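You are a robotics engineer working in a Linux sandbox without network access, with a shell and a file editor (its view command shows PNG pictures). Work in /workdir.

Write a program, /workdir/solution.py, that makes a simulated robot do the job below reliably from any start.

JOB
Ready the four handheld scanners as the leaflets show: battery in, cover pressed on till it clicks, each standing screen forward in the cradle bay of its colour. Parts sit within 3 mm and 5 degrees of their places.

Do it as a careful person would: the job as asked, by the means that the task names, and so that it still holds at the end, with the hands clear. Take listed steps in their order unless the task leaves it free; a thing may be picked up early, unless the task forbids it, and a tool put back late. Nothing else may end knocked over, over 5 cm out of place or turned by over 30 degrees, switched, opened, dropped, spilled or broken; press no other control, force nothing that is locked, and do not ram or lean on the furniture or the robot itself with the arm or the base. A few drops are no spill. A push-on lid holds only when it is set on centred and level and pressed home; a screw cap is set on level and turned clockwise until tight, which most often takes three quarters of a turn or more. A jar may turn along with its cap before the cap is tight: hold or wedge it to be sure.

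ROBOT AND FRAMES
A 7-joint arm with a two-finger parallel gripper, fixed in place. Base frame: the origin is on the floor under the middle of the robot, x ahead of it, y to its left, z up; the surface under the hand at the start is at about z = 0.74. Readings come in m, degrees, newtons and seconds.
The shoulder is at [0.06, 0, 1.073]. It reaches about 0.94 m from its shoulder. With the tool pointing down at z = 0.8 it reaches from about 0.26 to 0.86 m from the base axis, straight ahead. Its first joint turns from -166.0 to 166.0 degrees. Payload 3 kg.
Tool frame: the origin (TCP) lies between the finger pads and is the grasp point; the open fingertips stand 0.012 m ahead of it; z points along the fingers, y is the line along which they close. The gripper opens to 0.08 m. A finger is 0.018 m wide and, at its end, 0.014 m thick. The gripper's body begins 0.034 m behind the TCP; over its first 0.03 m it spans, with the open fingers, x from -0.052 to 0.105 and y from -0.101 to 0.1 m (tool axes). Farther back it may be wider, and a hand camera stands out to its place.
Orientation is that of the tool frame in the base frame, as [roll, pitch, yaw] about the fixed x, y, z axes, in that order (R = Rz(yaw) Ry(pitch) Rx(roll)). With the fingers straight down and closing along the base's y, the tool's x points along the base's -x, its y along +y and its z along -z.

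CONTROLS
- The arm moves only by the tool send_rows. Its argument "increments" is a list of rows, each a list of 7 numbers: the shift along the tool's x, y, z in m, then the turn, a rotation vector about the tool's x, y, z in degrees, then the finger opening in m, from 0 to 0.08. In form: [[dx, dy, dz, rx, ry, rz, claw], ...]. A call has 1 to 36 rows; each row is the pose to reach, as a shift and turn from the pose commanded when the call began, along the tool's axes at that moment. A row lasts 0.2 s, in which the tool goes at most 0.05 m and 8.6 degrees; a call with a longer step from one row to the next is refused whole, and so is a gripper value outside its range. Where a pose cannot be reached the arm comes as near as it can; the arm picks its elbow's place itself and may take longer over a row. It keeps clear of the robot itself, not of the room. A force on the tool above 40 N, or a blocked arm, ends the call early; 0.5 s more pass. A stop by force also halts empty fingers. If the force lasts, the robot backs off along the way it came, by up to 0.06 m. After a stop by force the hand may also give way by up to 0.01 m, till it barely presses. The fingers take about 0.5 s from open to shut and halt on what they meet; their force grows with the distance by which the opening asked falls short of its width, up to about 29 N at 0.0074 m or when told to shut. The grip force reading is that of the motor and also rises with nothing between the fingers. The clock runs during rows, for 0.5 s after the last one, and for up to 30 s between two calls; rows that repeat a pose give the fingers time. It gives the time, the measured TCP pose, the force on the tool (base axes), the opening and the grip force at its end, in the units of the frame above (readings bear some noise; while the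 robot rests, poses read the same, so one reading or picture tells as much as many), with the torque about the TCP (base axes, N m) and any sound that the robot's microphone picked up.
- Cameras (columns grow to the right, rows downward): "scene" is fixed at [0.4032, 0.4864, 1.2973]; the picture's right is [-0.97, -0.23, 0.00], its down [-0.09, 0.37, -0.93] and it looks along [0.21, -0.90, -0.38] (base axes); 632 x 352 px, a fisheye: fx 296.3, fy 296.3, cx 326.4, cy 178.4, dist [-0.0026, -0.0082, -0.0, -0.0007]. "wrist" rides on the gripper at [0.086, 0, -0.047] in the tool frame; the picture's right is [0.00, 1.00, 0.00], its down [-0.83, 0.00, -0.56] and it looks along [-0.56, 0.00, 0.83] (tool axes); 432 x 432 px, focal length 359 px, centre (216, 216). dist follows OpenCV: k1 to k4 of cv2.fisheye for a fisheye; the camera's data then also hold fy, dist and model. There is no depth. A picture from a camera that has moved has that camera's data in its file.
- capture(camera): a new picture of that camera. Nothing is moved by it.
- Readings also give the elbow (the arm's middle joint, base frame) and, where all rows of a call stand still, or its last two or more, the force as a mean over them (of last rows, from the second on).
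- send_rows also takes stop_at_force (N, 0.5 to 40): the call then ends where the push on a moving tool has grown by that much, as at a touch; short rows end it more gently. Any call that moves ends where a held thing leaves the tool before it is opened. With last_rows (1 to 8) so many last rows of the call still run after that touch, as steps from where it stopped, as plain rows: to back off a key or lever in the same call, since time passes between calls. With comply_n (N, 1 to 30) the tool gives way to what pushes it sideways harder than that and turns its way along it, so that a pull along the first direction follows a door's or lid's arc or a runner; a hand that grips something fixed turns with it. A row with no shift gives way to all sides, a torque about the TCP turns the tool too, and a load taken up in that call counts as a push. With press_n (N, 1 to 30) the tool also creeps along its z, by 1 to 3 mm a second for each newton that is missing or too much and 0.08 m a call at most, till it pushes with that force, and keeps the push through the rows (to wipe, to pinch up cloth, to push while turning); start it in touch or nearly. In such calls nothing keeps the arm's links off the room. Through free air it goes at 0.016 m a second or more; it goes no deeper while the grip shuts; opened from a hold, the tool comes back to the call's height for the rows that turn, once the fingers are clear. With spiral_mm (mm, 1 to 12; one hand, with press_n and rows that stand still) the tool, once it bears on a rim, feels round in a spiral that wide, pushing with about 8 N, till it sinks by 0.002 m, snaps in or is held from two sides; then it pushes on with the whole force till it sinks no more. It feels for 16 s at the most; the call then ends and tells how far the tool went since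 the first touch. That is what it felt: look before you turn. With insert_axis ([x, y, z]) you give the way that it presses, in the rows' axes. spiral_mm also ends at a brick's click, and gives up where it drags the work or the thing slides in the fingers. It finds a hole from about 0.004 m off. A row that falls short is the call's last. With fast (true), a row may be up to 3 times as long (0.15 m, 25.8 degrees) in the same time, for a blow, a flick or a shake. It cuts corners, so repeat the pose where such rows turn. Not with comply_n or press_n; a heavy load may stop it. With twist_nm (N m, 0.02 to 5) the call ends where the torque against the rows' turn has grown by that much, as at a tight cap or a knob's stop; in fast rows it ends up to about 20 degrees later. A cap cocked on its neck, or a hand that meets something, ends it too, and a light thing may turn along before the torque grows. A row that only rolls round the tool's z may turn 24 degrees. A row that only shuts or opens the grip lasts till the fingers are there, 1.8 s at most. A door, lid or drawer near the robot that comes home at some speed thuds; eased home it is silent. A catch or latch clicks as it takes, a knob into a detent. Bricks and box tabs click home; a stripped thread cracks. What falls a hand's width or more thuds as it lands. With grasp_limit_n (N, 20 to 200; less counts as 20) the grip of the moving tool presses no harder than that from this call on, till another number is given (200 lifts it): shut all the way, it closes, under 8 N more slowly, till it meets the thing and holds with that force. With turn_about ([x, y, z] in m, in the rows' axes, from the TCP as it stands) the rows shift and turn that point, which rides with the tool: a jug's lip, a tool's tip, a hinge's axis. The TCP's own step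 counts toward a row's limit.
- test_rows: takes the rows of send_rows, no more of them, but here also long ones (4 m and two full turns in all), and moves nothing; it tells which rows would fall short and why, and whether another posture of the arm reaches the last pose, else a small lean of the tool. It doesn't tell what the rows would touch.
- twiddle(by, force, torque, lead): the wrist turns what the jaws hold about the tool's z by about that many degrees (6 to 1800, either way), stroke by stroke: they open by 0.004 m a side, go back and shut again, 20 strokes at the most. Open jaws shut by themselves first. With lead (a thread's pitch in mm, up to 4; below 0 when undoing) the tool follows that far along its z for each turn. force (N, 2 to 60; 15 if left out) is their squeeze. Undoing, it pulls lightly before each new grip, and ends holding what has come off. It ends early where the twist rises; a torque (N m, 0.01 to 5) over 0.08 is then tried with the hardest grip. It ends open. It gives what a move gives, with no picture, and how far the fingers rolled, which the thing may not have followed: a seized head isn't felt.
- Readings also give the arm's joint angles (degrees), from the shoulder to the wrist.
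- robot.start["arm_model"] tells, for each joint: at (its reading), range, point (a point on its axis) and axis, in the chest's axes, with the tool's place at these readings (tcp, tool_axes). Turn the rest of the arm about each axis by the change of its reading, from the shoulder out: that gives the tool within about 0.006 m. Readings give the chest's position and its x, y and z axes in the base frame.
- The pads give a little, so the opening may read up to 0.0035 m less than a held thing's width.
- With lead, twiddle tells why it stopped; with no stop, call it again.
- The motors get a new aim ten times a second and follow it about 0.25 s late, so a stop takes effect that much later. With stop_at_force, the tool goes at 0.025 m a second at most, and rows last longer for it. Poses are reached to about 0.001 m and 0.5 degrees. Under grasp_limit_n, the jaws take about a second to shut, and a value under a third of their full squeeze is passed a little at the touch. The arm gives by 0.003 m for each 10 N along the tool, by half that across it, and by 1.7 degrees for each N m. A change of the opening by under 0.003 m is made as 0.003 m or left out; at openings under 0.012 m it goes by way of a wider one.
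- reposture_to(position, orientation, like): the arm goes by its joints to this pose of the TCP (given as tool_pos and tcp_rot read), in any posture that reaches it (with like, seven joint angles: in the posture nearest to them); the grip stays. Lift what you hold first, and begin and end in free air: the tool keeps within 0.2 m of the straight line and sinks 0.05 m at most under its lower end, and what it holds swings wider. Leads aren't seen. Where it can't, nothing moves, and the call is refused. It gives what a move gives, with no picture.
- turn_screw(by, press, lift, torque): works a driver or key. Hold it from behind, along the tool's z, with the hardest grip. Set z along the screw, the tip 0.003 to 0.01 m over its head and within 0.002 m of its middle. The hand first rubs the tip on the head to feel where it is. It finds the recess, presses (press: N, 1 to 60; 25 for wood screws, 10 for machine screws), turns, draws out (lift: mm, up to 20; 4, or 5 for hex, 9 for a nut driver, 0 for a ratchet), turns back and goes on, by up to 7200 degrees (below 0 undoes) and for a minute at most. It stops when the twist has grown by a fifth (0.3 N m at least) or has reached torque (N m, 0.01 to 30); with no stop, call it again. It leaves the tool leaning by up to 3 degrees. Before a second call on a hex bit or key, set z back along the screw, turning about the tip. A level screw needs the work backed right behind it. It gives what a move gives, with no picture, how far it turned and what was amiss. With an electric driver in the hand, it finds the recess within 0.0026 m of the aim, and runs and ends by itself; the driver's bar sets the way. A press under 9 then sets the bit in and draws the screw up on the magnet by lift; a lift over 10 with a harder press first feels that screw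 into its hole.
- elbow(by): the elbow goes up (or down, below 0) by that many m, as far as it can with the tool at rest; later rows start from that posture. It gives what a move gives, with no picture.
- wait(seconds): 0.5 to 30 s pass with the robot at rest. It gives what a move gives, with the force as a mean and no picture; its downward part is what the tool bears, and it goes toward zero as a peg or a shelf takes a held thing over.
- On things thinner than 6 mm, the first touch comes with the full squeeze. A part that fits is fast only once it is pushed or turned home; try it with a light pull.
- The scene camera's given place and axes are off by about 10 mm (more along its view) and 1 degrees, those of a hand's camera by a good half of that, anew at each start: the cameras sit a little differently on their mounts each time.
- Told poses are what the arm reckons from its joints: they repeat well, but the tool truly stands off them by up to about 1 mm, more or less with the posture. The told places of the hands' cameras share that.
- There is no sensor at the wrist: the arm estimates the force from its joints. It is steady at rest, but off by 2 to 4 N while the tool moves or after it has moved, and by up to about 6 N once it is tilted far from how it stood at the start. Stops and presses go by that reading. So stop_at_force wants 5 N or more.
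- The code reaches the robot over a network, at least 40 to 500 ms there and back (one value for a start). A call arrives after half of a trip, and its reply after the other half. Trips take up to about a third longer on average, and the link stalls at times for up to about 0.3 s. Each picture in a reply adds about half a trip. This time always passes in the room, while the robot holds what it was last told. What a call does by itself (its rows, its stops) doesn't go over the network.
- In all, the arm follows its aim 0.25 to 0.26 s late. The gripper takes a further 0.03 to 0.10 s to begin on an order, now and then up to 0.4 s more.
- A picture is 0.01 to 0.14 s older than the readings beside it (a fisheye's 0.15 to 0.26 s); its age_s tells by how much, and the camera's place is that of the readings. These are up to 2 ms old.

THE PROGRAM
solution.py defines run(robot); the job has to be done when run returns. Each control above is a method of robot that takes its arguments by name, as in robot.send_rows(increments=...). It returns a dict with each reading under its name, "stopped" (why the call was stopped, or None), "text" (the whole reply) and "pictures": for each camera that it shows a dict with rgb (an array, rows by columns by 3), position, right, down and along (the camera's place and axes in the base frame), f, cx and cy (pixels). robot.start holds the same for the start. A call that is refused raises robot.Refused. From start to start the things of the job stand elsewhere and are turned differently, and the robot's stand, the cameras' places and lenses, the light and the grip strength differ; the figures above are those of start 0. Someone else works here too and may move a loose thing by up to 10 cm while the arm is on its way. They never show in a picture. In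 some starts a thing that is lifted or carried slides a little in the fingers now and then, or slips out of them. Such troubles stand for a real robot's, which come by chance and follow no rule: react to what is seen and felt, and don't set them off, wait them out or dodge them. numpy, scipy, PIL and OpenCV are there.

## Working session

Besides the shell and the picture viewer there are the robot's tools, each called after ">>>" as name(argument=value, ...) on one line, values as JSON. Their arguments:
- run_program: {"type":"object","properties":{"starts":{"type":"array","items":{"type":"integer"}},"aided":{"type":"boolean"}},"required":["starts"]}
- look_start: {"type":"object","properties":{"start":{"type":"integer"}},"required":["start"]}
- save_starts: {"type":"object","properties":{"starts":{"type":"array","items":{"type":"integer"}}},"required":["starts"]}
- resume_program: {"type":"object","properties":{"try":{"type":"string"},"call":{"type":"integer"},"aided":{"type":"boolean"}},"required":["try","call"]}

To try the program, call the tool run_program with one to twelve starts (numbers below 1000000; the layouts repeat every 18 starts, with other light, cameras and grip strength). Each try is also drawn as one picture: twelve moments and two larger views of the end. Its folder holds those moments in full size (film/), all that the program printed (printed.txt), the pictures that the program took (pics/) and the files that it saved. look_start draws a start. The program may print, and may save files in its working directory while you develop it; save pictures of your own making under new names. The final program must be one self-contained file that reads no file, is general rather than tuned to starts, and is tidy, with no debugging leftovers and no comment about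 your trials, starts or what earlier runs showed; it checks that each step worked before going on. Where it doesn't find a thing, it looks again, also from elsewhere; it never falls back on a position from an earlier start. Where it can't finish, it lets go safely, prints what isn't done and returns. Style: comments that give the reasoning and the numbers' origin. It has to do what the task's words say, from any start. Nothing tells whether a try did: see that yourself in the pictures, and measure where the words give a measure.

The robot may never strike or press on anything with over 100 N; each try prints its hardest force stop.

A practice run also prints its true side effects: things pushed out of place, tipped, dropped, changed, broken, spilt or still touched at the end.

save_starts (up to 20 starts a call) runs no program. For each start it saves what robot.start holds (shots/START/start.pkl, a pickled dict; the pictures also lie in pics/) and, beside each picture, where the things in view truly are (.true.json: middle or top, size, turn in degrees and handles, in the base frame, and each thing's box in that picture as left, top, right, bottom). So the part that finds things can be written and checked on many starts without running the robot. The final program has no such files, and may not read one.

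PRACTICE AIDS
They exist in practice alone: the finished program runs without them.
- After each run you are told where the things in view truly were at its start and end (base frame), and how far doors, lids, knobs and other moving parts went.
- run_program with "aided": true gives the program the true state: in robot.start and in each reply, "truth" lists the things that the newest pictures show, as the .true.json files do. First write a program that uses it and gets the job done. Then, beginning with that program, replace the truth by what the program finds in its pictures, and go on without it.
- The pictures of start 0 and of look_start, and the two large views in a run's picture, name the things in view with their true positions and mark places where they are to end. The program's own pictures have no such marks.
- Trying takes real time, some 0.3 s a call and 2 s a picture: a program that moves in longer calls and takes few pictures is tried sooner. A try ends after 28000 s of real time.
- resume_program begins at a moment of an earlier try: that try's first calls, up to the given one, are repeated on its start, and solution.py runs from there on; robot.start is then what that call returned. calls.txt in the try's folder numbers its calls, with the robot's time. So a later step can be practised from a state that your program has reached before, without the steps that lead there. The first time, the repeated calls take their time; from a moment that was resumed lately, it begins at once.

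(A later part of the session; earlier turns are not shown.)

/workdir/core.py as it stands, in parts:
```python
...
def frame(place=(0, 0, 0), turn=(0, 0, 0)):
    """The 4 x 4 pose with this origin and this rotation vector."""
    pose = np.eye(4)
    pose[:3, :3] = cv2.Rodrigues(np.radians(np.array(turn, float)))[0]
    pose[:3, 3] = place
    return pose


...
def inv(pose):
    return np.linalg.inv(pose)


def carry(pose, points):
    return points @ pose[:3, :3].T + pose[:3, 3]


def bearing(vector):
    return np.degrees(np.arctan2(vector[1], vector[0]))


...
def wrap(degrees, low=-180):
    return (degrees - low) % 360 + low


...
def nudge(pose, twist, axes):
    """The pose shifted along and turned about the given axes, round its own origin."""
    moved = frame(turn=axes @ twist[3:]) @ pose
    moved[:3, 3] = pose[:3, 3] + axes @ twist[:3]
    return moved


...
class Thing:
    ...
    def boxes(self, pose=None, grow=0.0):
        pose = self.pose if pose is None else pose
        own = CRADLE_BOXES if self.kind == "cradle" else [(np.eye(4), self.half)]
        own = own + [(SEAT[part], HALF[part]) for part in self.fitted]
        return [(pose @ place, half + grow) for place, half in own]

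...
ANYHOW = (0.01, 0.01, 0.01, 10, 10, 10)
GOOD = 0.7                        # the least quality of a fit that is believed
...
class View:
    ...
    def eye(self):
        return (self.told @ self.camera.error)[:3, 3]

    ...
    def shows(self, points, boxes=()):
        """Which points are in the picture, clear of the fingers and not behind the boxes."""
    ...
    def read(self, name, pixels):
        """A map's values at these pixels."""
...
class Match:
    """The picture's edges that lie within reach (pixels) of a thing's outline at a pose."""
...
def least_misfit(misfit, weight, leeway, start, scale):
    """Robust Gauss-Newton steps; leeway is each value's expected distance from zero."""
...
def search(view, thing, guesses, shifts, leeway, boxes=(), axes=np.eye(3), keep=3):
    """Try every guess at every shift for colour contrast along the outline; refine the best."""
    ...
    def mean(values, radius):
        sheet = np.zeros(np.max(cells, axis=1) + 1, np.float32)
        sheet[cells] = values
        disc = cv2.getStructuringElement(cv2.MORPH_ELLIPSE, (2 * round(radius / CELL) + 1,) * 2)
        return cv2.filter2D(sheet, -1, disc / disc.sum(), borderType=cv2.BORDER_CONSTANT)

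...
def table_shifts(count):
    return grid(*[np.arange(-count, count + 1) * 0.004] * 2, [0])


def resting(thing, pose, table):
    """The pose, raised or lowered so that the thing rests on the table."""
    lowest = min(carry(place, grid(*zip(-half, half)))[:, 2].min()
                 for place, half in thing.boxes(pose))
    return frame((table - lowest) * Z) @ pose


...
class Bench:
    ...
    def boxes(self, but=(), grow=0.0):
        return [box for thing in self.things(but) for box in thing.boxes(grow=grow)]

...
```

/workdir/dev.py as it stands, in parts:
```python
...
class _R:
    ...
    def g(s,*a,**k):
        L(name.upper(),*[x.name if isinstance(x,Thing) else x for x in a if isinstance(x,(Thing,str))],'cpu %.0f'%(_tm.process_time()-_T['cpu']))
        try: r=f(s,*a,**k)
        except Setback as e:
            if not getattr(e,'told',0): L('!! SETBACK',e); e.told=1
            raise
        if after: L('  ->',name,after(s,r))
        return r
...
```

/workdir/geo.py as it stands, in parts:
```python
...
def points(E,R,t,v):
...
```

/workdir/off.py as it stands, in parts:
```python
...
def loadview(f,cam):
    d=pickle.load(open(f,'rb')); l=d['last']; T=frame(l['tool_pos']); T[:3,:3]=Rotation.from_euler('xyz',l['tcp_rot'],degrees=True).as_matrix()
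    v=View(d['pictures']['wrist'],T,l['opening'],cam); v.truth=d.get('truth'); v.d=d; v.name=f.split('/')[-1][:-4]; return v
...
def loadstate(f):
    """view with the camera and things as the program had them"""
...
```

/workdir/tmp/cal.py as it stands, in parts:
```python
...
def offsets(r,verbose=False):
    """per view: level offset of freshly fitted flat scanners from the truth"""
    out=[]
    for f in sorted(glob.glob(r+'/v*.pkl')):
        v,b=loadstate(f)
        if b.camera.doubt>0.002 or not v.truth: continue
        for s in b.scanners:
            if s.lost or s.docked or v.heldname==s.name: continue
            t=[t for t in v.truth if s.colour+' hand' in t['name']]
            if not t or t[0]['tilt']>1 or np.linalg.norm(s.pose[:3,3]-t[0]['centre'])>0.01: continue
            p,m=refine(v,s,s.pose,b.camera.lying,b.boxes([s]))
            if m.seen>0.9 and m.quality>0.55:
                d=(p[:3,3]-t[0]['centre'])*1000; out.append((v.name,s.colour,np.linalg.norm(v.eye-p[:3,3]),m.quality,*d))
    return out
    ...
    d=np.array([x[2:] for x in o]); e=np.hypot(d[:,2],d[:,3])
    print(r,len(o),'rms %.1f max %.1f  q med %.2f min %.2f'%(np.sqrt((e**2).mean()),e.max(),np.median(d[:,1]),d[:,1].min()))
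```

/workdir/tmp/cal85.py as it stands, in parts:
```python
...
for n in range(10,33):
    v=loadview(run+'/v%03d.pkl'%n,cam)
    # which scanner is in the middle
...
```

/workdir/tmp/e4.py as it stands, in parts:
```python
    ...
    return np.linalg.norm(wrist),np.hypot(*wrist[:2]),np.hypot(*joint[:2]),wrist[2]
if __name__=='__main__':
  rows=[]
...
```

View /workdir/tmp/a.png

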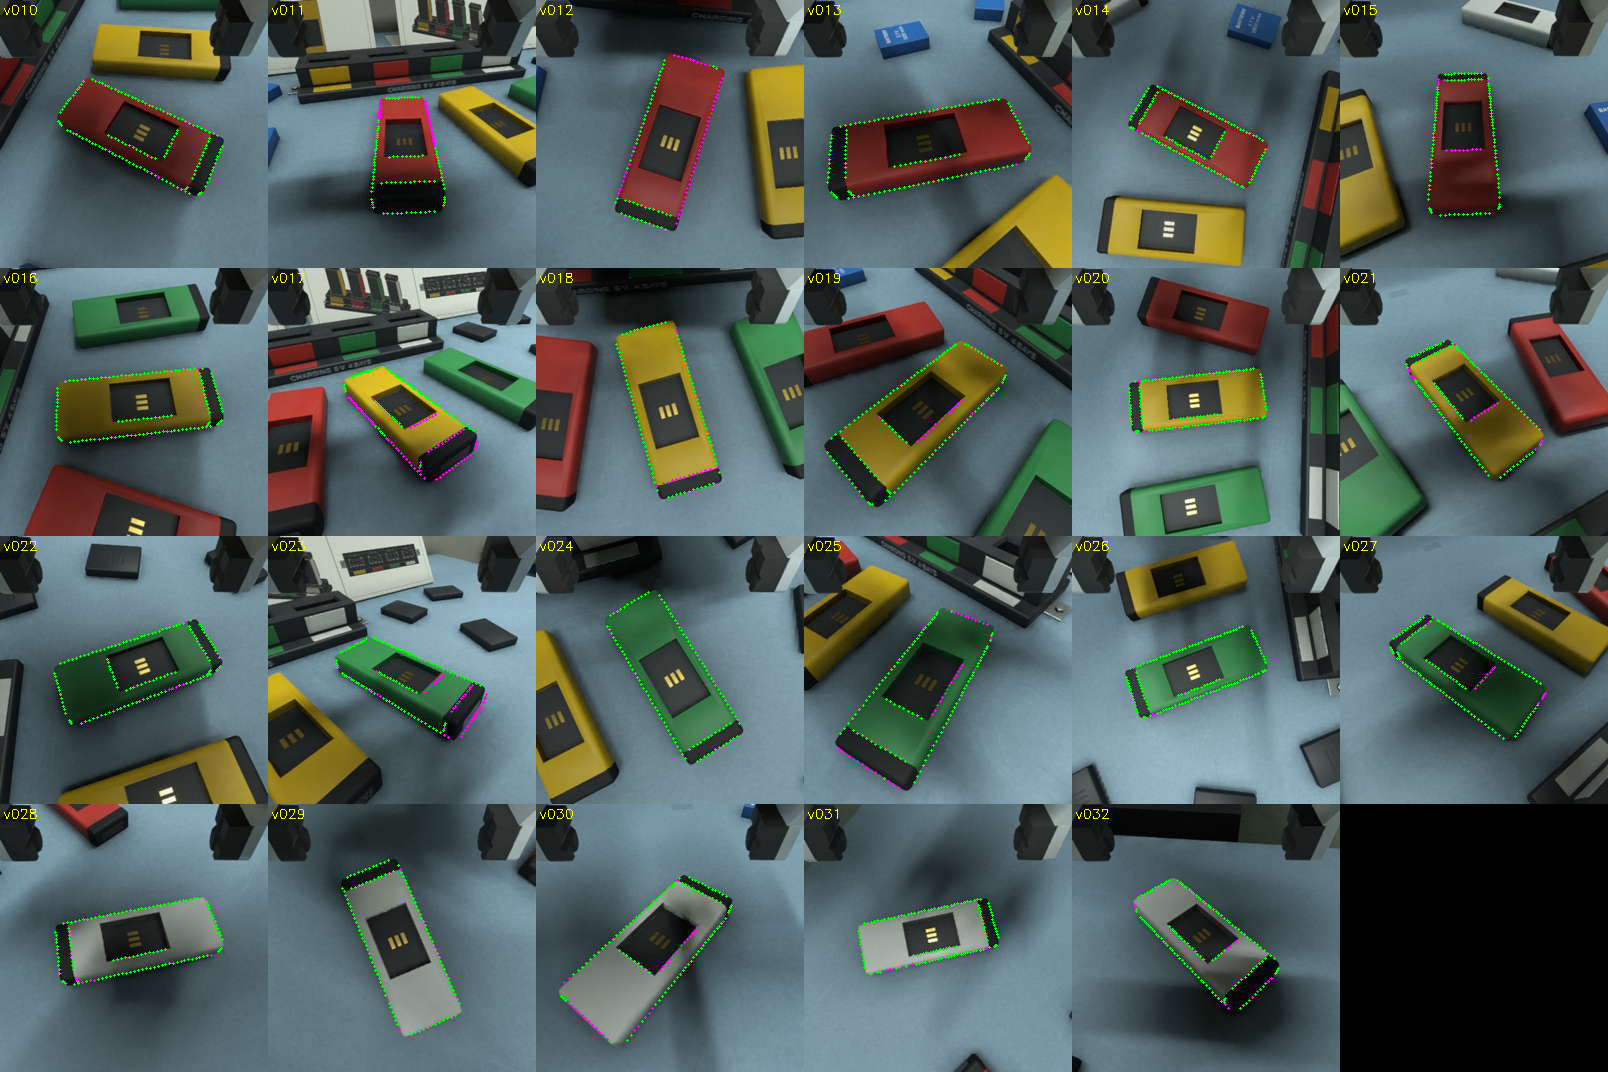

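```bash
cd /workdir && cat > tmp/ba.py <<'E'
import sys
sys.path.insert(0,'/workdir')
from off import *
from scipy.optimize import least_squares
run=sys.argv[1]; lo,hi=int(sys.argv[2]),int(sys.argv[3])
v,b=loadstate(run+'/v%03d.pkl'%lo); cam=b.camera
obs=[]
for n in range(1,hi+1):
    v=loadview(run+'/v%03d.pkl'%n,cam)
    for i,sc in enumerate(b.scanners):
        if sc.lost or not v.shows(sc.pose[None,:3,3])[0]: continue
        pose,m=search(v,sc,[sc.pose],table_shifts(6),ANYHOW,b.boxes([sc]))
        if m and m.quality>0.85 and m.seen>0.7: obs.append((n,i,m))
print(len(obs),'observations')
views=sorted({n for n,_,_ in obs})
def res(x,lens,per):
    err=frame(x[:3]*1e-3,x[3:6]); f,k1,cx,cy=x[6:10]*lens
    out=[]
    poses=[nudge(s.pose,np.r_[x[11+3*i:13+3*i]*1e-3,x[10]*1e-3,0,0,x[13+3*i]],np.eye(3)) for i,s in enumerate(b.scanners)]
    for n,i,m in obs:
        k=23+6*views.index(n); d=x[k:k+6]*per
        T=nudge(m.view.tool,np.r_[d[:3]*1e-3,d[3:]],np.eye(3))@inv(m.view.tool)@m.view.told@err
        p=carry(inv(T),carry(poses[i],m.points['at'])); u=p[:,:2]/p[:,2:]
        u=u*(1+k1*0.01*(u**2).sum(1,keepdims=True))
        px=m.view.centre+[cx,cy]+m.view.focal*(1+f*0.01)*u
        out.append(((px-m.found)*m.normal).sum(1)*m.weight*0.5)
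    out.append(x[23:]/np.tile([.6,.6,.6,.1,.1,.1],len(views))); out.append(x[6:10]*0.01)
    return np.concatenate(out)
for name,lens,per in (('rigid',np.zeros(4),0),('f',np.array([1,0,0,0]),0),('f k1 c',np.ones(4),0),('per view',np.zeros(4),1),('all',np.ones(4),1)):
    r=least_squares(res,np.zeros(23+6*len(views)),args=(lens,per),loss='soft_l1',f_scale=0.5,max_nfev=12)
    x=r.x
    print(name,'cost %.0f'%r.cost,'err',x[:6].round(2),'lens',(x[6:10]*lens).round(2),'dz %.2f'%x[10],'per rms',np.sqrt((x[23:].reshape(-1,6)**2).mean(0)).round(2))
    print('   ',[(np.round(s.pose[:2,3]*1e3+x[11+3*i:13+3*i],1).tolist(),round(bearing(s.pose[:3,0])+x[13+3*i]-90,1)) for i,s in enumerate(b.scanners)])
print([(t['name'][:4],t['centre'],t['yaw']) for t in v.truth if 'scanner' in t['name']])
E
time python3 tmp/ba.py runs/039_start85 10 32
```

```text
39 observations
rigid cost 275 err [-4.45 -2.4  -5.78  0.22  0.29  0.52] lens [-0.  0. -0. -0.] dz 2.37 per rms [0. 0. 0. 0. 0. 0.]
    [([607.4, -45.0], np.float64(-258.6)), ([604.3, 59.9], np.float64(78.4)), ([614.6, -157.7], np.float64(-254.6)), ([421.1, 176.0], np.float64(-41.8))]
f cost 275 err [-4.43 -2.41 -5.38  0.22  0.28  0.52] lens [-0.19  0.   -0.    0.  ] dz 2.39 per rms [0. 0. 0. 0. 0. 0.]
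    [([607.4, -45.0], np.float64(-258.6)), ([604.3, 59.9], np.float64(78.4)), ([614.6, -157.7], np.float64(-254.6)), ([421.1, 176.0], np.float64(-41.8))]
f k1 c cost 273 err [-4.51 -2.42 -5.52  0.27  0.09  0.52] lens [-0.1  -0.2  -1.42 -0.37] dz 2.40 per rms [0. 0. 0. 0. 0. 0.]
    [([607.4, -45.0], np.float64(-258.6)), ([604.3, 59.9], np.float64(78.4)), ([614.6, -157.7], np.float64(-254.6)), ([421.1, 176.0], np.float64(-41.8))]
per view cost 186 err [-2.62 -3.02 -3.27  0.17 -0.24  0.48] lens [ 0. -0.  0.  0.] dz 0.06 per rms [0.7  0.46 0.23 0.22 0.45 0.08]
    [([609.1, -44.5], np.float64(-258.6)), ([606.0, 60.5], np.float64(78.4)), ([616.2, -157.4], np.float64(-254.7)), ([423.2, 177.1], np.float64(-41.8))]
all cost 247 err [-2.24 -2.04 -1.2   0.21 -0.22  0.38] lens [-1.29 -0.08  0.47  0.63] dz 0.79 per rms [0.62 0.44 0.19 0.3  0.58 0.12]
    [([609.6, -44.3], np.float64(-258.5)), ([606.3, 60.9], np.float64(78.5)), ([616.7, -157.4], np.float64(-254.6)), ([423.3, 177.6], np.float64(-41.7))]
[('yell', [0.607, -0.044, 0.752], 101.0), ('red ', [0.604, 0.061, 0.752], 78.0), ('gree', [0.614, -0.157, 0.752], 105.0), ('whit', [0.42, 0.177, 0.752], -42.0)]
real	0m35.123s
user	0m45.947s
sys	0m0.267s
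```

```bash
cd /workdir && python3 - <<'E'
import glob,re,os
seen={}
for f in sorted(glob.glob('runs/0*/log.txt')):
    t=open(f).read()
    m=re.search(r'-> get_bearings .*?\(\[(.*?)\], \[(.*?)\]\)',t); c=re.search(r'-> calibrate (.*)',t)
    if not m or not c: continue
    d=os.path.dirname(f)
    if not os.path.exists(d+'/v010.pkl'): continue
    n=len(re.findall('LOOK',t[t.index('CALIBRATE'):c.start()]))
    seen[int(d.split('start')[1])]=(d,m.group(1),m.group(2).split(',')[-1],n,c.group(1)[:50])
for k in sorted(seen): print(k,*seen[k])
E
nproc; free -g | head -2; df -h /workdir | tail -1
```

```text
0 runs/036_start0 ], ([780.2, 100.2, 741.3  -0.2 6 (([-5.5, -1.0, -3.7], [-0.3, 0.2, -0.3]), (0.74134
1 runs/029_start1 ], ([779.6, -49.3, 740.8  0.3 6 (([0.9, -3.8, -10.3], [0.1, -0.3, -0.6]), (0.74083
2 runs/036_start2 ], ([551.9, 620.9, 741.9  44.8 6 (([0.7, 1.5, -5.7], [0.3, -0.8, 0.4]), (0.74186616
3 runs/030_start3 ], ([780.9, 149.0, 740.9  0.0 6 (([-1.7, -0.8, 4.1], [0.2, 0.1, -0.2]), (0.7408798
4 runs/029_start4 ], ([587.4, 584.9, 740.3  45.0 6 (([0.2, 0.7, 1.6], [0.0, 0.1, -0.5]), (0.740255983
5 runs/029_start5 ], ([551.2, 622.0, 740.5  45.2 6 (([-5.1, 0.6, -7.6], [-1.1, 0.3, -0.2]), (0.740512
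6 runs/030_start6 ], ([779.2, 100.7, 740.5  0.6 6 (([3.6, -2.2, -17.0], [-0.3, 0.1, -0.7]), (0.74048
7 runs/036_start7 ], ([585.7, 587.1, 741.7  45.0 6 (([-1.9, 3.3, -0.8], [0.4, 0.0, -0.1]), (0.7417389
8 runs/030_start8 ], ([780.1, 97.9, 740.9  -0.3 6 (([0.8, -4.1, 4.0], [-0.4, 0.0, 0.4]), (0.74094385
9 runs/028_start9 ], ([779.5, 49.4, 740.5  -0.1 6 (([-1.6, 1.6, 13.1], [0.2, 0.6, -0.6]), (0.7405391
10 runs/030_start10 ], ([781.8, 50.4, 740.9  0.5 6 (([-1.1, -5.8, 12.1], [0.1, 0.2, 0.3]), (0.7408989
11 runs/028_start11 ], ([781.0, 0.9, 741.4  -0.1 6 (([-4.1, 0.8, 1.6], [0.1, -0.8, 0.6]), (0.74135068
12 runs/036_start12 'green scanner', 'cover'], ([779.4, 52.1, 740.9  0.3 6 (([1.5, -2.6, 10.9], [0.6, 0.1, -0.5]), (0.7409215
13 runs/029_start13 ], ([779.9, -0.5, 740.8  -0.2 6 (([-2.3, -3.3, 0.1], [0.1, -0.3, 0.2]), (0.7408093
14 runs/036_start14 'green scanner'], ([779.6, 100.0, 741.3  0.3 6 (([-1.4, 0.1, 8.6], [-0.7, 0.3, 0.2]), (0.74127905
15 runs/036_start15 'cover'], ([780.4, 99.9, 741.4  -0.2 6 (([2.4, -1.5, 7.5], [-0.1, -0.1, 0.1]), (0.7413733
16 runs/028_start16 ], ([621.4, 552.1, 741.4  44.6 6 (([-0.6, 5.0, 0.7], [0.1, -0.0, 0.3]), (0.74135408
17 runs/030_start17 ], ([779.7, -51.3, 741.1  0.2 6 (([-1.1, 2.2, -1.6], [0.0, -0.1, -0.3]), (0.741099
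19 runs/026_start19 ], ([778.6, -50.9, 740.6  -0.1 6 (([0.0, 1.2, 4.8], [0.2, -0.1, -0.4]), (0.74062185
20 runs/024_start20 ], ([551.7, 623.9, 741.1  44.8 6 (([5.4, -5.7, -7.6], [-0.6, 0.2, 0.4]), (0.7410805
21 runs/026_start21 ], ([781.0, 148.6, 740.9  -0.1 6 (([-4.9, -0.6, -9.7], [0.1, 0.1, 0.1]), (0.7409054
22 runs/024_start22 ], ([587.1, 589.2, 740.2  45.0 6 (([0.7, 3.8, 8.9], [-0.6, -0.4, 0.3]), (0.74017417
23 runs/026_start23 ], ([552.1, 622.7, 741.2  44.6 6 (([-1.5, -1.0, 5.2], [0.2, -0.5, 0.2]), (0.7411949
27 runs/026_start27 ], ([780.1, 51.8, 740.8  -0.2 6 (([1.9, -1.5, -8.3], [0.1, -0.0, 0.4]), (0.7407584
29 runs/026_start29 ], ([779.8, 1.8, 740.9  0.2 6 (([-0.3, -2.2, -3.8], [0.3, 0.5, -0.2]), (0.740868
30 runs/024_start30 'cover'], ([780.4, 50.5, 740.3  0.7 6 (([-0.2, 2.1, -11.8], [-0.6, 0.3, -0.9]), (0.74031
31 runs/024_start31 ], ([779.4, -1.6, 740.3  -0.3 6 (([-0.8, 1.0, 0.8], [0.7, -0.6, -0.5]), (0.7402609
32 runs/024_start32 'green scanner'], ([779.4, 98.8, 740.1  0.2 12 (([2.6, 1.8, -0.7], [0.4, 0.8, -0.6]), (0.74014066
33 runs/026_start33 'cover'], ([780.0, 99.1, 741.4  0.3 6 (([3.0, 2.9, 7.4], [0.2, -0.7, -0.4]), (0.74142690
36 runs/020_start36 'battery'], ([781.2, 99.5, 740.9  -0.0 6 (([4.2, 2.1, -1.4], [-0.3, 0.4, -0.2]), (0.7408682
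37 runs/020_start37 ], ([779.1, -50.1, 740.8  -0.1 6 (([-1.3, 6.1, -18.1], [0.5, -0.0, 0.1]), (0.740821
38 runs/020_start38 ], ([550.8, 622.2, 741.4  45.1 6 (([4.4, 3.3, 4.7], [-0.5, -0.2, 0.1]), (0.74138272
39 runs/020_start39 ], ([780.4, 149.3, 740.4  -0.2 6 (([-1.0, -2.0, -2.8], [-0.5, 0.2, 0.1]), (0.740449
40 runs/020_start40 ], ([586.5, 585.1, 741.0  44.8 6 (([-0.1, -0.7, 6.2], [0.6, -0.0, -0.2]), (0.741035
41 runs/020_start41 ], ([550.9, 622.0, 741.1  45.5 6 (([3.8, -2.0, 13.9], [0.3, -0.5, -0.3]), (0.741142
42 runs/020_start42 'battery'], ([781.4, 100.5, 740.1  1.1 12 (([-6.2, -5.5, -2.7], [-0.3, -0.7, -0.6]), (0.7400
43 runs/020_start43 ], ([585.7, 588.8, 739.3  44.8 6 (([4.0, -7.5, 8.6], [-0.5, -0.4, -0.2]), (0.739311
44 runs/020_start44 ], ([780.4, 100.3, 740.6  0.3 6 (([2.1, 0.7, 7.8], [-0.3, 0.6, -1.0]), (0.74061091
45 runs/020_start45 ], ([780.9, 48.9, 741.4  0.2 6 (([5.7, -2.5, 11.9], [0.1, 0.4, -0.3]), (0.7413858
46 runs/020_start46 ], ([780.3, 49.2, 740.7  1.0 6 (([-3.7, -0.1, 5.1], [-0.7, 0.4, -1.2]), (0.740700
47 runs/020_start47 ], ([780.1, -1.7, 741.1  -0.3 6 (([-2.0, 5.4, -4.4], [-0.4, -0.5, 0.1]), (0.741136
48 runs/025_start48 'cover'], ([780.7, 49.5, 741.6  0.1 6 (([-3.5, -1.1, -3.2], [0.2, 0.2, -0.2]), (0.741559
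49 runs/025_start49 ], ([779.5, 0.8, 740.5  0.3 6 (([0.6, 0.9, -1.1], [0.1, 0.7, 0.6]), (0.740514290
50 runs/025_start50 'green scanner'], ([779.0, 98.1, 740.7  0.1 6 (([8.2, -5.3, 9.2], [-0.2, 0.5, 0.0]), (0.74073921
51 runs/025_start51 'cover'], ([779.8, 99.8, 740.5  1.2 6 (([1.2, 1.2, 5.7], [-0.0, 0.2, -1.0]), (0.74045283
52 runs/025_start52 'battery', 'battery', 'cover'], ([624.1, 552.3, 740.7  45.5 6 (([-7.2, 1.6, -16.2], [-1.0, 0.1, -0.0]), (0.74065
53 runs/025_start53 ], ([780.5, -49.8, 740.7  0.1 6 (([0.8, -3.1, 7.3], [-0.4, -0.4, -0.1]), (0.740663
54 runs/025_start54 ], ([778.3, 99.9, 740.3  0.6 6 (([-1.7, 0.9, -11.0], [-0.0, -0.0, -0.2]), (0.7403
55 runs/025_start55 ], ([779.8, -50.8, 741.5  -0.1 6 (([-1.6, 1.8, -5.4], [-0.3, 0.1, -0.2]), (0.741549
56 runs/025_start56 ], ([553.6, 622.1, 741.9  44.2 6 (([1.0, 0.1, 8.3], [0.0, -0.2, 0.8]), (0.741864151
57 runs/025_start57 ], ([780.7, 147.9, 740.5  -0.2 6 (([-2.0, -7.3, -1.0], [-0.7, 0.0, -0.1]), (0.74054
58 runs/025_start58 ], ([589.1, 587.0, 740.5  44.6 6 (([0.2, 1.7, 6.1], [-0.1, -0.3, -0.1]), (0.7405377
59 runs/025_start59 ], ([551.2, 622.0, 740.2  45.8 6 (([-2.0, -1.9, -2.5], [0.2, -0.3, -0.9]), (0.74018
66 runs/032_start66 'cover'], ([778.6, 49.4, 740.4  -0.7 6 (([4.7, 2.5, 3.5], [0.2, 0.2, -0.0]), (0.740361107
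71 runs/032_start71 ], ([779.7, -50.6, 741.3  -1.1 6 (([-3.1, -0.2, 4.5], [-0.7, -0.5, 0.8]), (0.741263
85 runs/039_start85 ], ([782.6, 0.3, 741.9  1.5 23 (([-4.6, -4.9, -5.4], [-0.4, 0.5, -1.0]), (0.74192
94 runs/039_start94 'battery'], ([587.9, 587.6, 740.1  44.8 6 (([-4.7, 7.0, 6.1], [-0.0, -0.2, -0.1]), (0.740144
2
               total        used        free      shared  buff/cache   available
Mem:               3           0           2           0           1           3
/dev/vda        252G   17G   65G  21% /
```

```bash
cd /workdir && cat > tmp/calall.py <<'E'
import sys,re,os
sys.path.insert(0,'/workdir')
from off import *
runs={}
for f in sorted(glob.glob('runs/0*/log.txt')):
    t=open(f).read(); d=os.path.dirname(f)
    if '-> calibrate' in t and '-> get_bearings' in t and os.path.exists(d+'/v010.pkl') and d>'runs/020':
        runs[int(d.split('start')[1])]=(d,t)
def sight(view,sc,boxes):
    if not view.shows(sc.pose[None,:3,3])[0]: return None
    _,m=search(view,sc,[sc.pose],table_shifts(6),ANYHOW,boxes)
    return m if m and m.quality>GOOD and m.seen>0.65 else None
def joint(camera,sightings,bench,wt=lambda m:1):
    things=list(dict.fromkeys(t for t,_ in sightings))
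    values=np.zeros(7+3*len(things))
    leeway=(0.007,)*3+(0.7,)*3+(0.002,)+(0.02,0.02,10)*len(things)
    def unpack(g):
        return frame(g[:3],g[3:6]),{t:nudge(t.pose,np.array([x,y,g[6],0,0,yaw]),np.eye(3)) for t,(x,y,yaw) in zip(things,g[7:].reshape(-1,3))}
    def misfit(g):
        e,p=unpack(g)
        return np.concatenate([m.misfit(p[t],e) for t,m in sightings])
    for scale in (10,3,1,0.6,0.5):
        values=least_misfit(misfit,np.concatenate([m.weight*wt(m) for _,m in sightings]),leeway,values,scale)
        camera.error,p=unpack(values)
        if scale<=1: sightings=[(t,Match(m.view,t,p[t],3,bench.boxes([t]))) for t,m in sightings]
    camera.table+=values[6]; camera.doubt=0.001
    return [m.quality for _,m in sightings]
def judge(d,t,cam):
    n=int(re.findall(r'LOOK v(\d+)',t[:t.index('-> get_bearings')])[-1])
    v0,b=loadstate(d+'/v%03d.pkl'%(n+1)); v=loadview(d+'/v%03d.pkl'%n,cam)
    pose,m=search(v,b.cradle,[resting(b.cradle,b.cradle.pose,cam.table)],table_shifts(2),cam.lying,b.boxes([b.cradle]))
    yaw=bearing(pose[:3,0]); true=45*round(yaw/45)
    p=frame(turn=-true*Z)[:3,:3]@pose[:3,3]*1000
    return round(yaw-true,2),round(wrap(p[1]*7.2)/7.2,1),round(p[0],1),round(cam.table*1000,1)
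if __name__=='__main__':
  res={}
  for k in sorted(runs)[int(sys.argv[1])::2]:
    d,t=runs[k]
    first=int(re.search(r'LOOK v(\d+)',t[t.index('CALIBRATE'):]).group(1))
    v,b=loadstate(d+'/v%03d.pkl'%first); cam=b.camera
    views=[loadview(d+'/v%03d.pkl'%n,cam) for n in range(1,first+6)]
    t0=time.process_time()
    S=[(sc,m) for v in views for sc in b.scanners if not sc.lost for m in [sight(v,sc,b.boxes([sc]))] if m]
    q=joint(cam,S,b); t1=time.process_time()-t0
    new=judge(d,t,cam)
    n=int(re.findall(r'LOOK v(\d+)',t[:t.index('-> get_bearings')])[-1])
    old=judge(d,t,loadstate(d+'/v%03d.pkl'%n)[1].camera)
    print(k,len(S),'q med %.2f min %.2f'%(np.median(q),min(q)),'t %.1f'%t1,'old',*old,' new',*new,flush=True)
E
(OMP_NUM_THREADS=1 python3 tmp/calall.py 0 > tmp/c0.txt & OMP_NUM_THREADS=1 python3 tmp/calall.py 1 > tmp/c1.txt; wait); cat tmp/c0.txt tmp/c1.txt | sort -n
```

```text
0 20 q med 0.95 min 0.82 t 0.9 old -0.19 0.2 780.2 741.3  new -0.02 -0.1 780.6 741.4
1 20 q med 0.88 min 0.75 t 0.9 old 0.29 0.7 779.6 740.8  new 0.02 -0.1 779.2 741.0
2 14 q med 0.97 min 0.79 t 0.7 old -0.19 -1.2 829.3 741.9  new -0.01 -0.4 829.1 741.8
3 16 q med 0.97 min 0.84 t 0.8 old 0.01 -1.0 780.9 740.9  new -0.04 -0.6 780.8 740.9
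4 13 q med 0.98 min 0.77 t 0.6 old 0.01 -1.8 829.0 740.3  new -0.01 -1.4 829.1 740.2
5 19 q med 0.94 min 0.86 t 0.9 old 0.17 0.1 829.6 740.5  new -0.0 -0.2 829.5 740.6
6 15 q med 0.98 min 0.86 t 0.7 old 0.58 0.7 779.2 740.5  new 0.0 -0.5 779.2 740.5
7 20 q med 0.97 min 0.85 t 0.9 old 0.03 1.0 829.3 741.7  new 0.09 1.3 829.3 741.6
8 16 q med 0.97 min 0.85 t 0.8 old -0.26 -2.1 780.1 740.9  new -0.08 -1.6 779.9 741.0
9 14 q med 0.96 min 0.73 t 0.8 old -0.14 -0.6 779.5 740.5  new -0.04 -0.5 779.3 740.7
10 16 q med 0.95 min 0.72 t 0.7 old 0.48 0.4 781.8 740.9  new 0.01 -0.2 780.8 741.4
11 17 q med 0.95 min 0.75 t 0.8 old -0.08 0.9 781.0 741.4  new -0.03 0.3 780.5 741.4
12 17 q med 0.97 min 0.80 t 0.8 old 0.34 2.1 779.4 740.9  new 0.01 1.0 779.3 741.1
13 17 q med 0.98 min 0.88 t 0.8 old -0.22 -0.5 779.9 740.8  new 0.06 0.2 779.4 741.0
14 12 q med 0.98 min 0.87 t 0.6 old 0.26 0.0 779.6 741.3  new -0.03 -0.6 779.3 741.3
15 20 q med 0.95 min 0.75 t 0.9 old -0.25 -0.1 780.4 741.4  new -0.01 0.1 780.6 741.5
16 16 q med 0.96 min 0.86 t 0.8 old -0.37 1.0 829.8 741.4  new -0.02 1.3 829.7 741.4
17 17 q med 0.98 min 0.74 t 0.9 old 0.17 -1.3 779.7 741.1  new -0.06 -1.5 779.2 741.1
19 18 q med 0.96 min 0.86 t 1.0 old -0.08 -0.9 778.6 740.6  new -0.02 -0.4 778.9 740.8
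20 14 q med 0.97 min 0.79 t 0.7 old -0.24 1.0 831.2 741.1  new 0.04 1.6 830.7 741.1
21 16 q med 0.98 min 0.72 t 0.8 old -0.13 -1.4 781.0 740.9  new 0.03 -1.1 780.5 741.0
22 13 q med 0.98 min 0.79 t 0.7 old -0.05 1.5 831.8 740.2  new -0.04 1.1 830.6 740.7
23 17 q med 0.94 min 0.83 t 0.8 old -0.41 -0.1 830.7 741.2  new 0.02 0.5 830.4 741.3
27 16 q med 0.97 min 0.74 t 0.8 old -0.15 1.8 780.1 740.8  new 0.08 3.1 779.9 740.9
29 17 q med 0.95 min 0.75 t 0.8 old 0.18 1.8 779.8 740.9  new -0.0 1.2 779.4 741.0
30 17 q med 0.96 min 0.69 t 0.8 old 0.72 0.5 780.4 740.3  new -0.11 -0.6 779.3 741.1
31 17 q med 0.99 min 0.92 t 0.8 old -0.3 -1.6 779.4 740.3  new -0.04 -1.4 778.9 740.4
32 14 q med 0.97 min 0.62 t 0.7 old 0.18 -1.2 779.4 740.1  new -0.19 -1.7 779.5 741.4
33 20 q med 0.97 min 0.78 t 0.8 old 0.26 -0.9 780.0 741.4  new 0.01 -0.4 780.0 741.6
36 18 q med 0.95 min 0.76 t 0.8 old -0.02 -0.5 781.2 740.9  new -0.03 0.0 780.9 740.9
37 19 q med 0.96 min 0.83 t 0.8 old -0.1 -0.1 779.1 740.8  new -0.05 0.3 779.0 740.9
38 14 q med 0.97 min 0.77 t 0.7 old 0.05 0.5 829.4 741.4  new 0.11 0.1 829.8 741.4
39 16 q med 0.98 min 0.82 t 0.8 old -0.23 -0.7 780.4 740.4  new 0.06 0.1 780.1 740.5
40 11 q med 0.98 min 0.78 t 0.6 old -0.19 -1.0 828.4 741.0  new 0.01 -0.3 828.9 740.7
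41 15 q med 0.94 min 0.82 t 0.8 old 0.52 0.3 829.3 741.1  new -0.02 0.6 829.4 741.1
42 17 q med 0.97 min 0.33 t 0.7 old 1.09 0.5 781.4 740.1  new -0.03 -0.6 780.2 739.4
43 19 q med 0.95 min 0.85 t 0.9 old -0.16 2.2 830.5 739.3  new 0.11 2.2 829.2 740.3
44 16 q med 0.97 min 0.77 t 0.8 old 0.28 0.3 780.4 740.6  new 0.03 0.8 779.7 740.6
45 14 q med 0.96 min 0.74 t 0.7 old 0.16 -1.1 780.9 741.4  new -0.03 -1.6 780.6 741.5
46 18 q med 0.93 min 0.70 t 0.9 old 0.97 -0.8 780.3 740.7  new -0.0 -1.7 780.0 741.0
47 18 q med 0.94 min 0.74 t 0.8 old -0.28 -1.7 780.1 741.1  new -0.09 -1.4 780.1 741.1
48 18 q med 0.96 min 0.73 t 0.8 old 0.11 -0.5 780.7 741.6  new -0.02 0.0 780.3 741.5
49 19 q med 0.98 min 0.84 t 0.9 old 0.26 0.8 779.5 740.5  new -0.06 0.4 779.8 740.5
50 12 q med 0.97 min 0.66 t 0.6 old 0.13 -1.9 779.0 740.7  new -0.06 -2.0 778.6 740.8
51 20 q med 0.91 min 0.69 t 0.9 old 1.2 -0.2 779.8 740.5  new -0.0 -0.7 779.7 740.6
52 17 q med 0.95 min 0.75 t 0.7 old 0.48 -0.8 831.8 740.7  new -0.03 -1.2 831.1 740.8
53 16 q med 0.98 min 0.73 t 0.8 old 0.13 0.2 780.5 740.7  new -0.02 -0.0 780.0 740.7
54 22 q med 0.94 min 0.78 t 0.9 old 0.63 -0.1 778.3 740.3  new 0.06 -0.5 778.7 740.3
55 19 q med 0.91 min 0.73 t 0.8 old -0.12 -0.8 779.8 741.5  new 0.03 -0.5 779.9 741.6
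56 13 q med 0.97 min 0.76 t 0.6 old -0.85 -1.5 831.3 741.9  new 0.03 0.2 831.1 741.7
57 16 q med 0.98 min 0.89 t 0.8 old -0.24 -2.1 780.7 740.5  new -0.05 -1.5 780.1 740.7
58 12 q med 0.98 min 0.77 t 0.7 old -0.4 -1.5 831.6 740.5  new -0.11 -1.1 830.9 740.8
59 18 q med 0.93 min 0.80 t 0.9 old 0.82 0.1 829.6 740.2  new 0.05 -1.0 829.0 740.3
66 17 q med 0.96 min 0.80 t 0.9 old -0.75 -0.6 778.6 740.4  new 0.08 -0.0 778.5 740.3
71 16 q med 0.97 min 0.74 t 0.8 old -1.09 -0.6 779.7 741.3  new 0.06 1.3 779.6 741.3
85 17 q med 0.96 min 0.63 t 0.9 old 1.52 0.3 782.6 741.9  new -0.09 -1.4 780.7 742.6
94 14 q med 0.96 min 0.77 t 0.7 old -0.18 -0.2 831.3 740.1  new -0.12 -0.6 830.3 740.5
```

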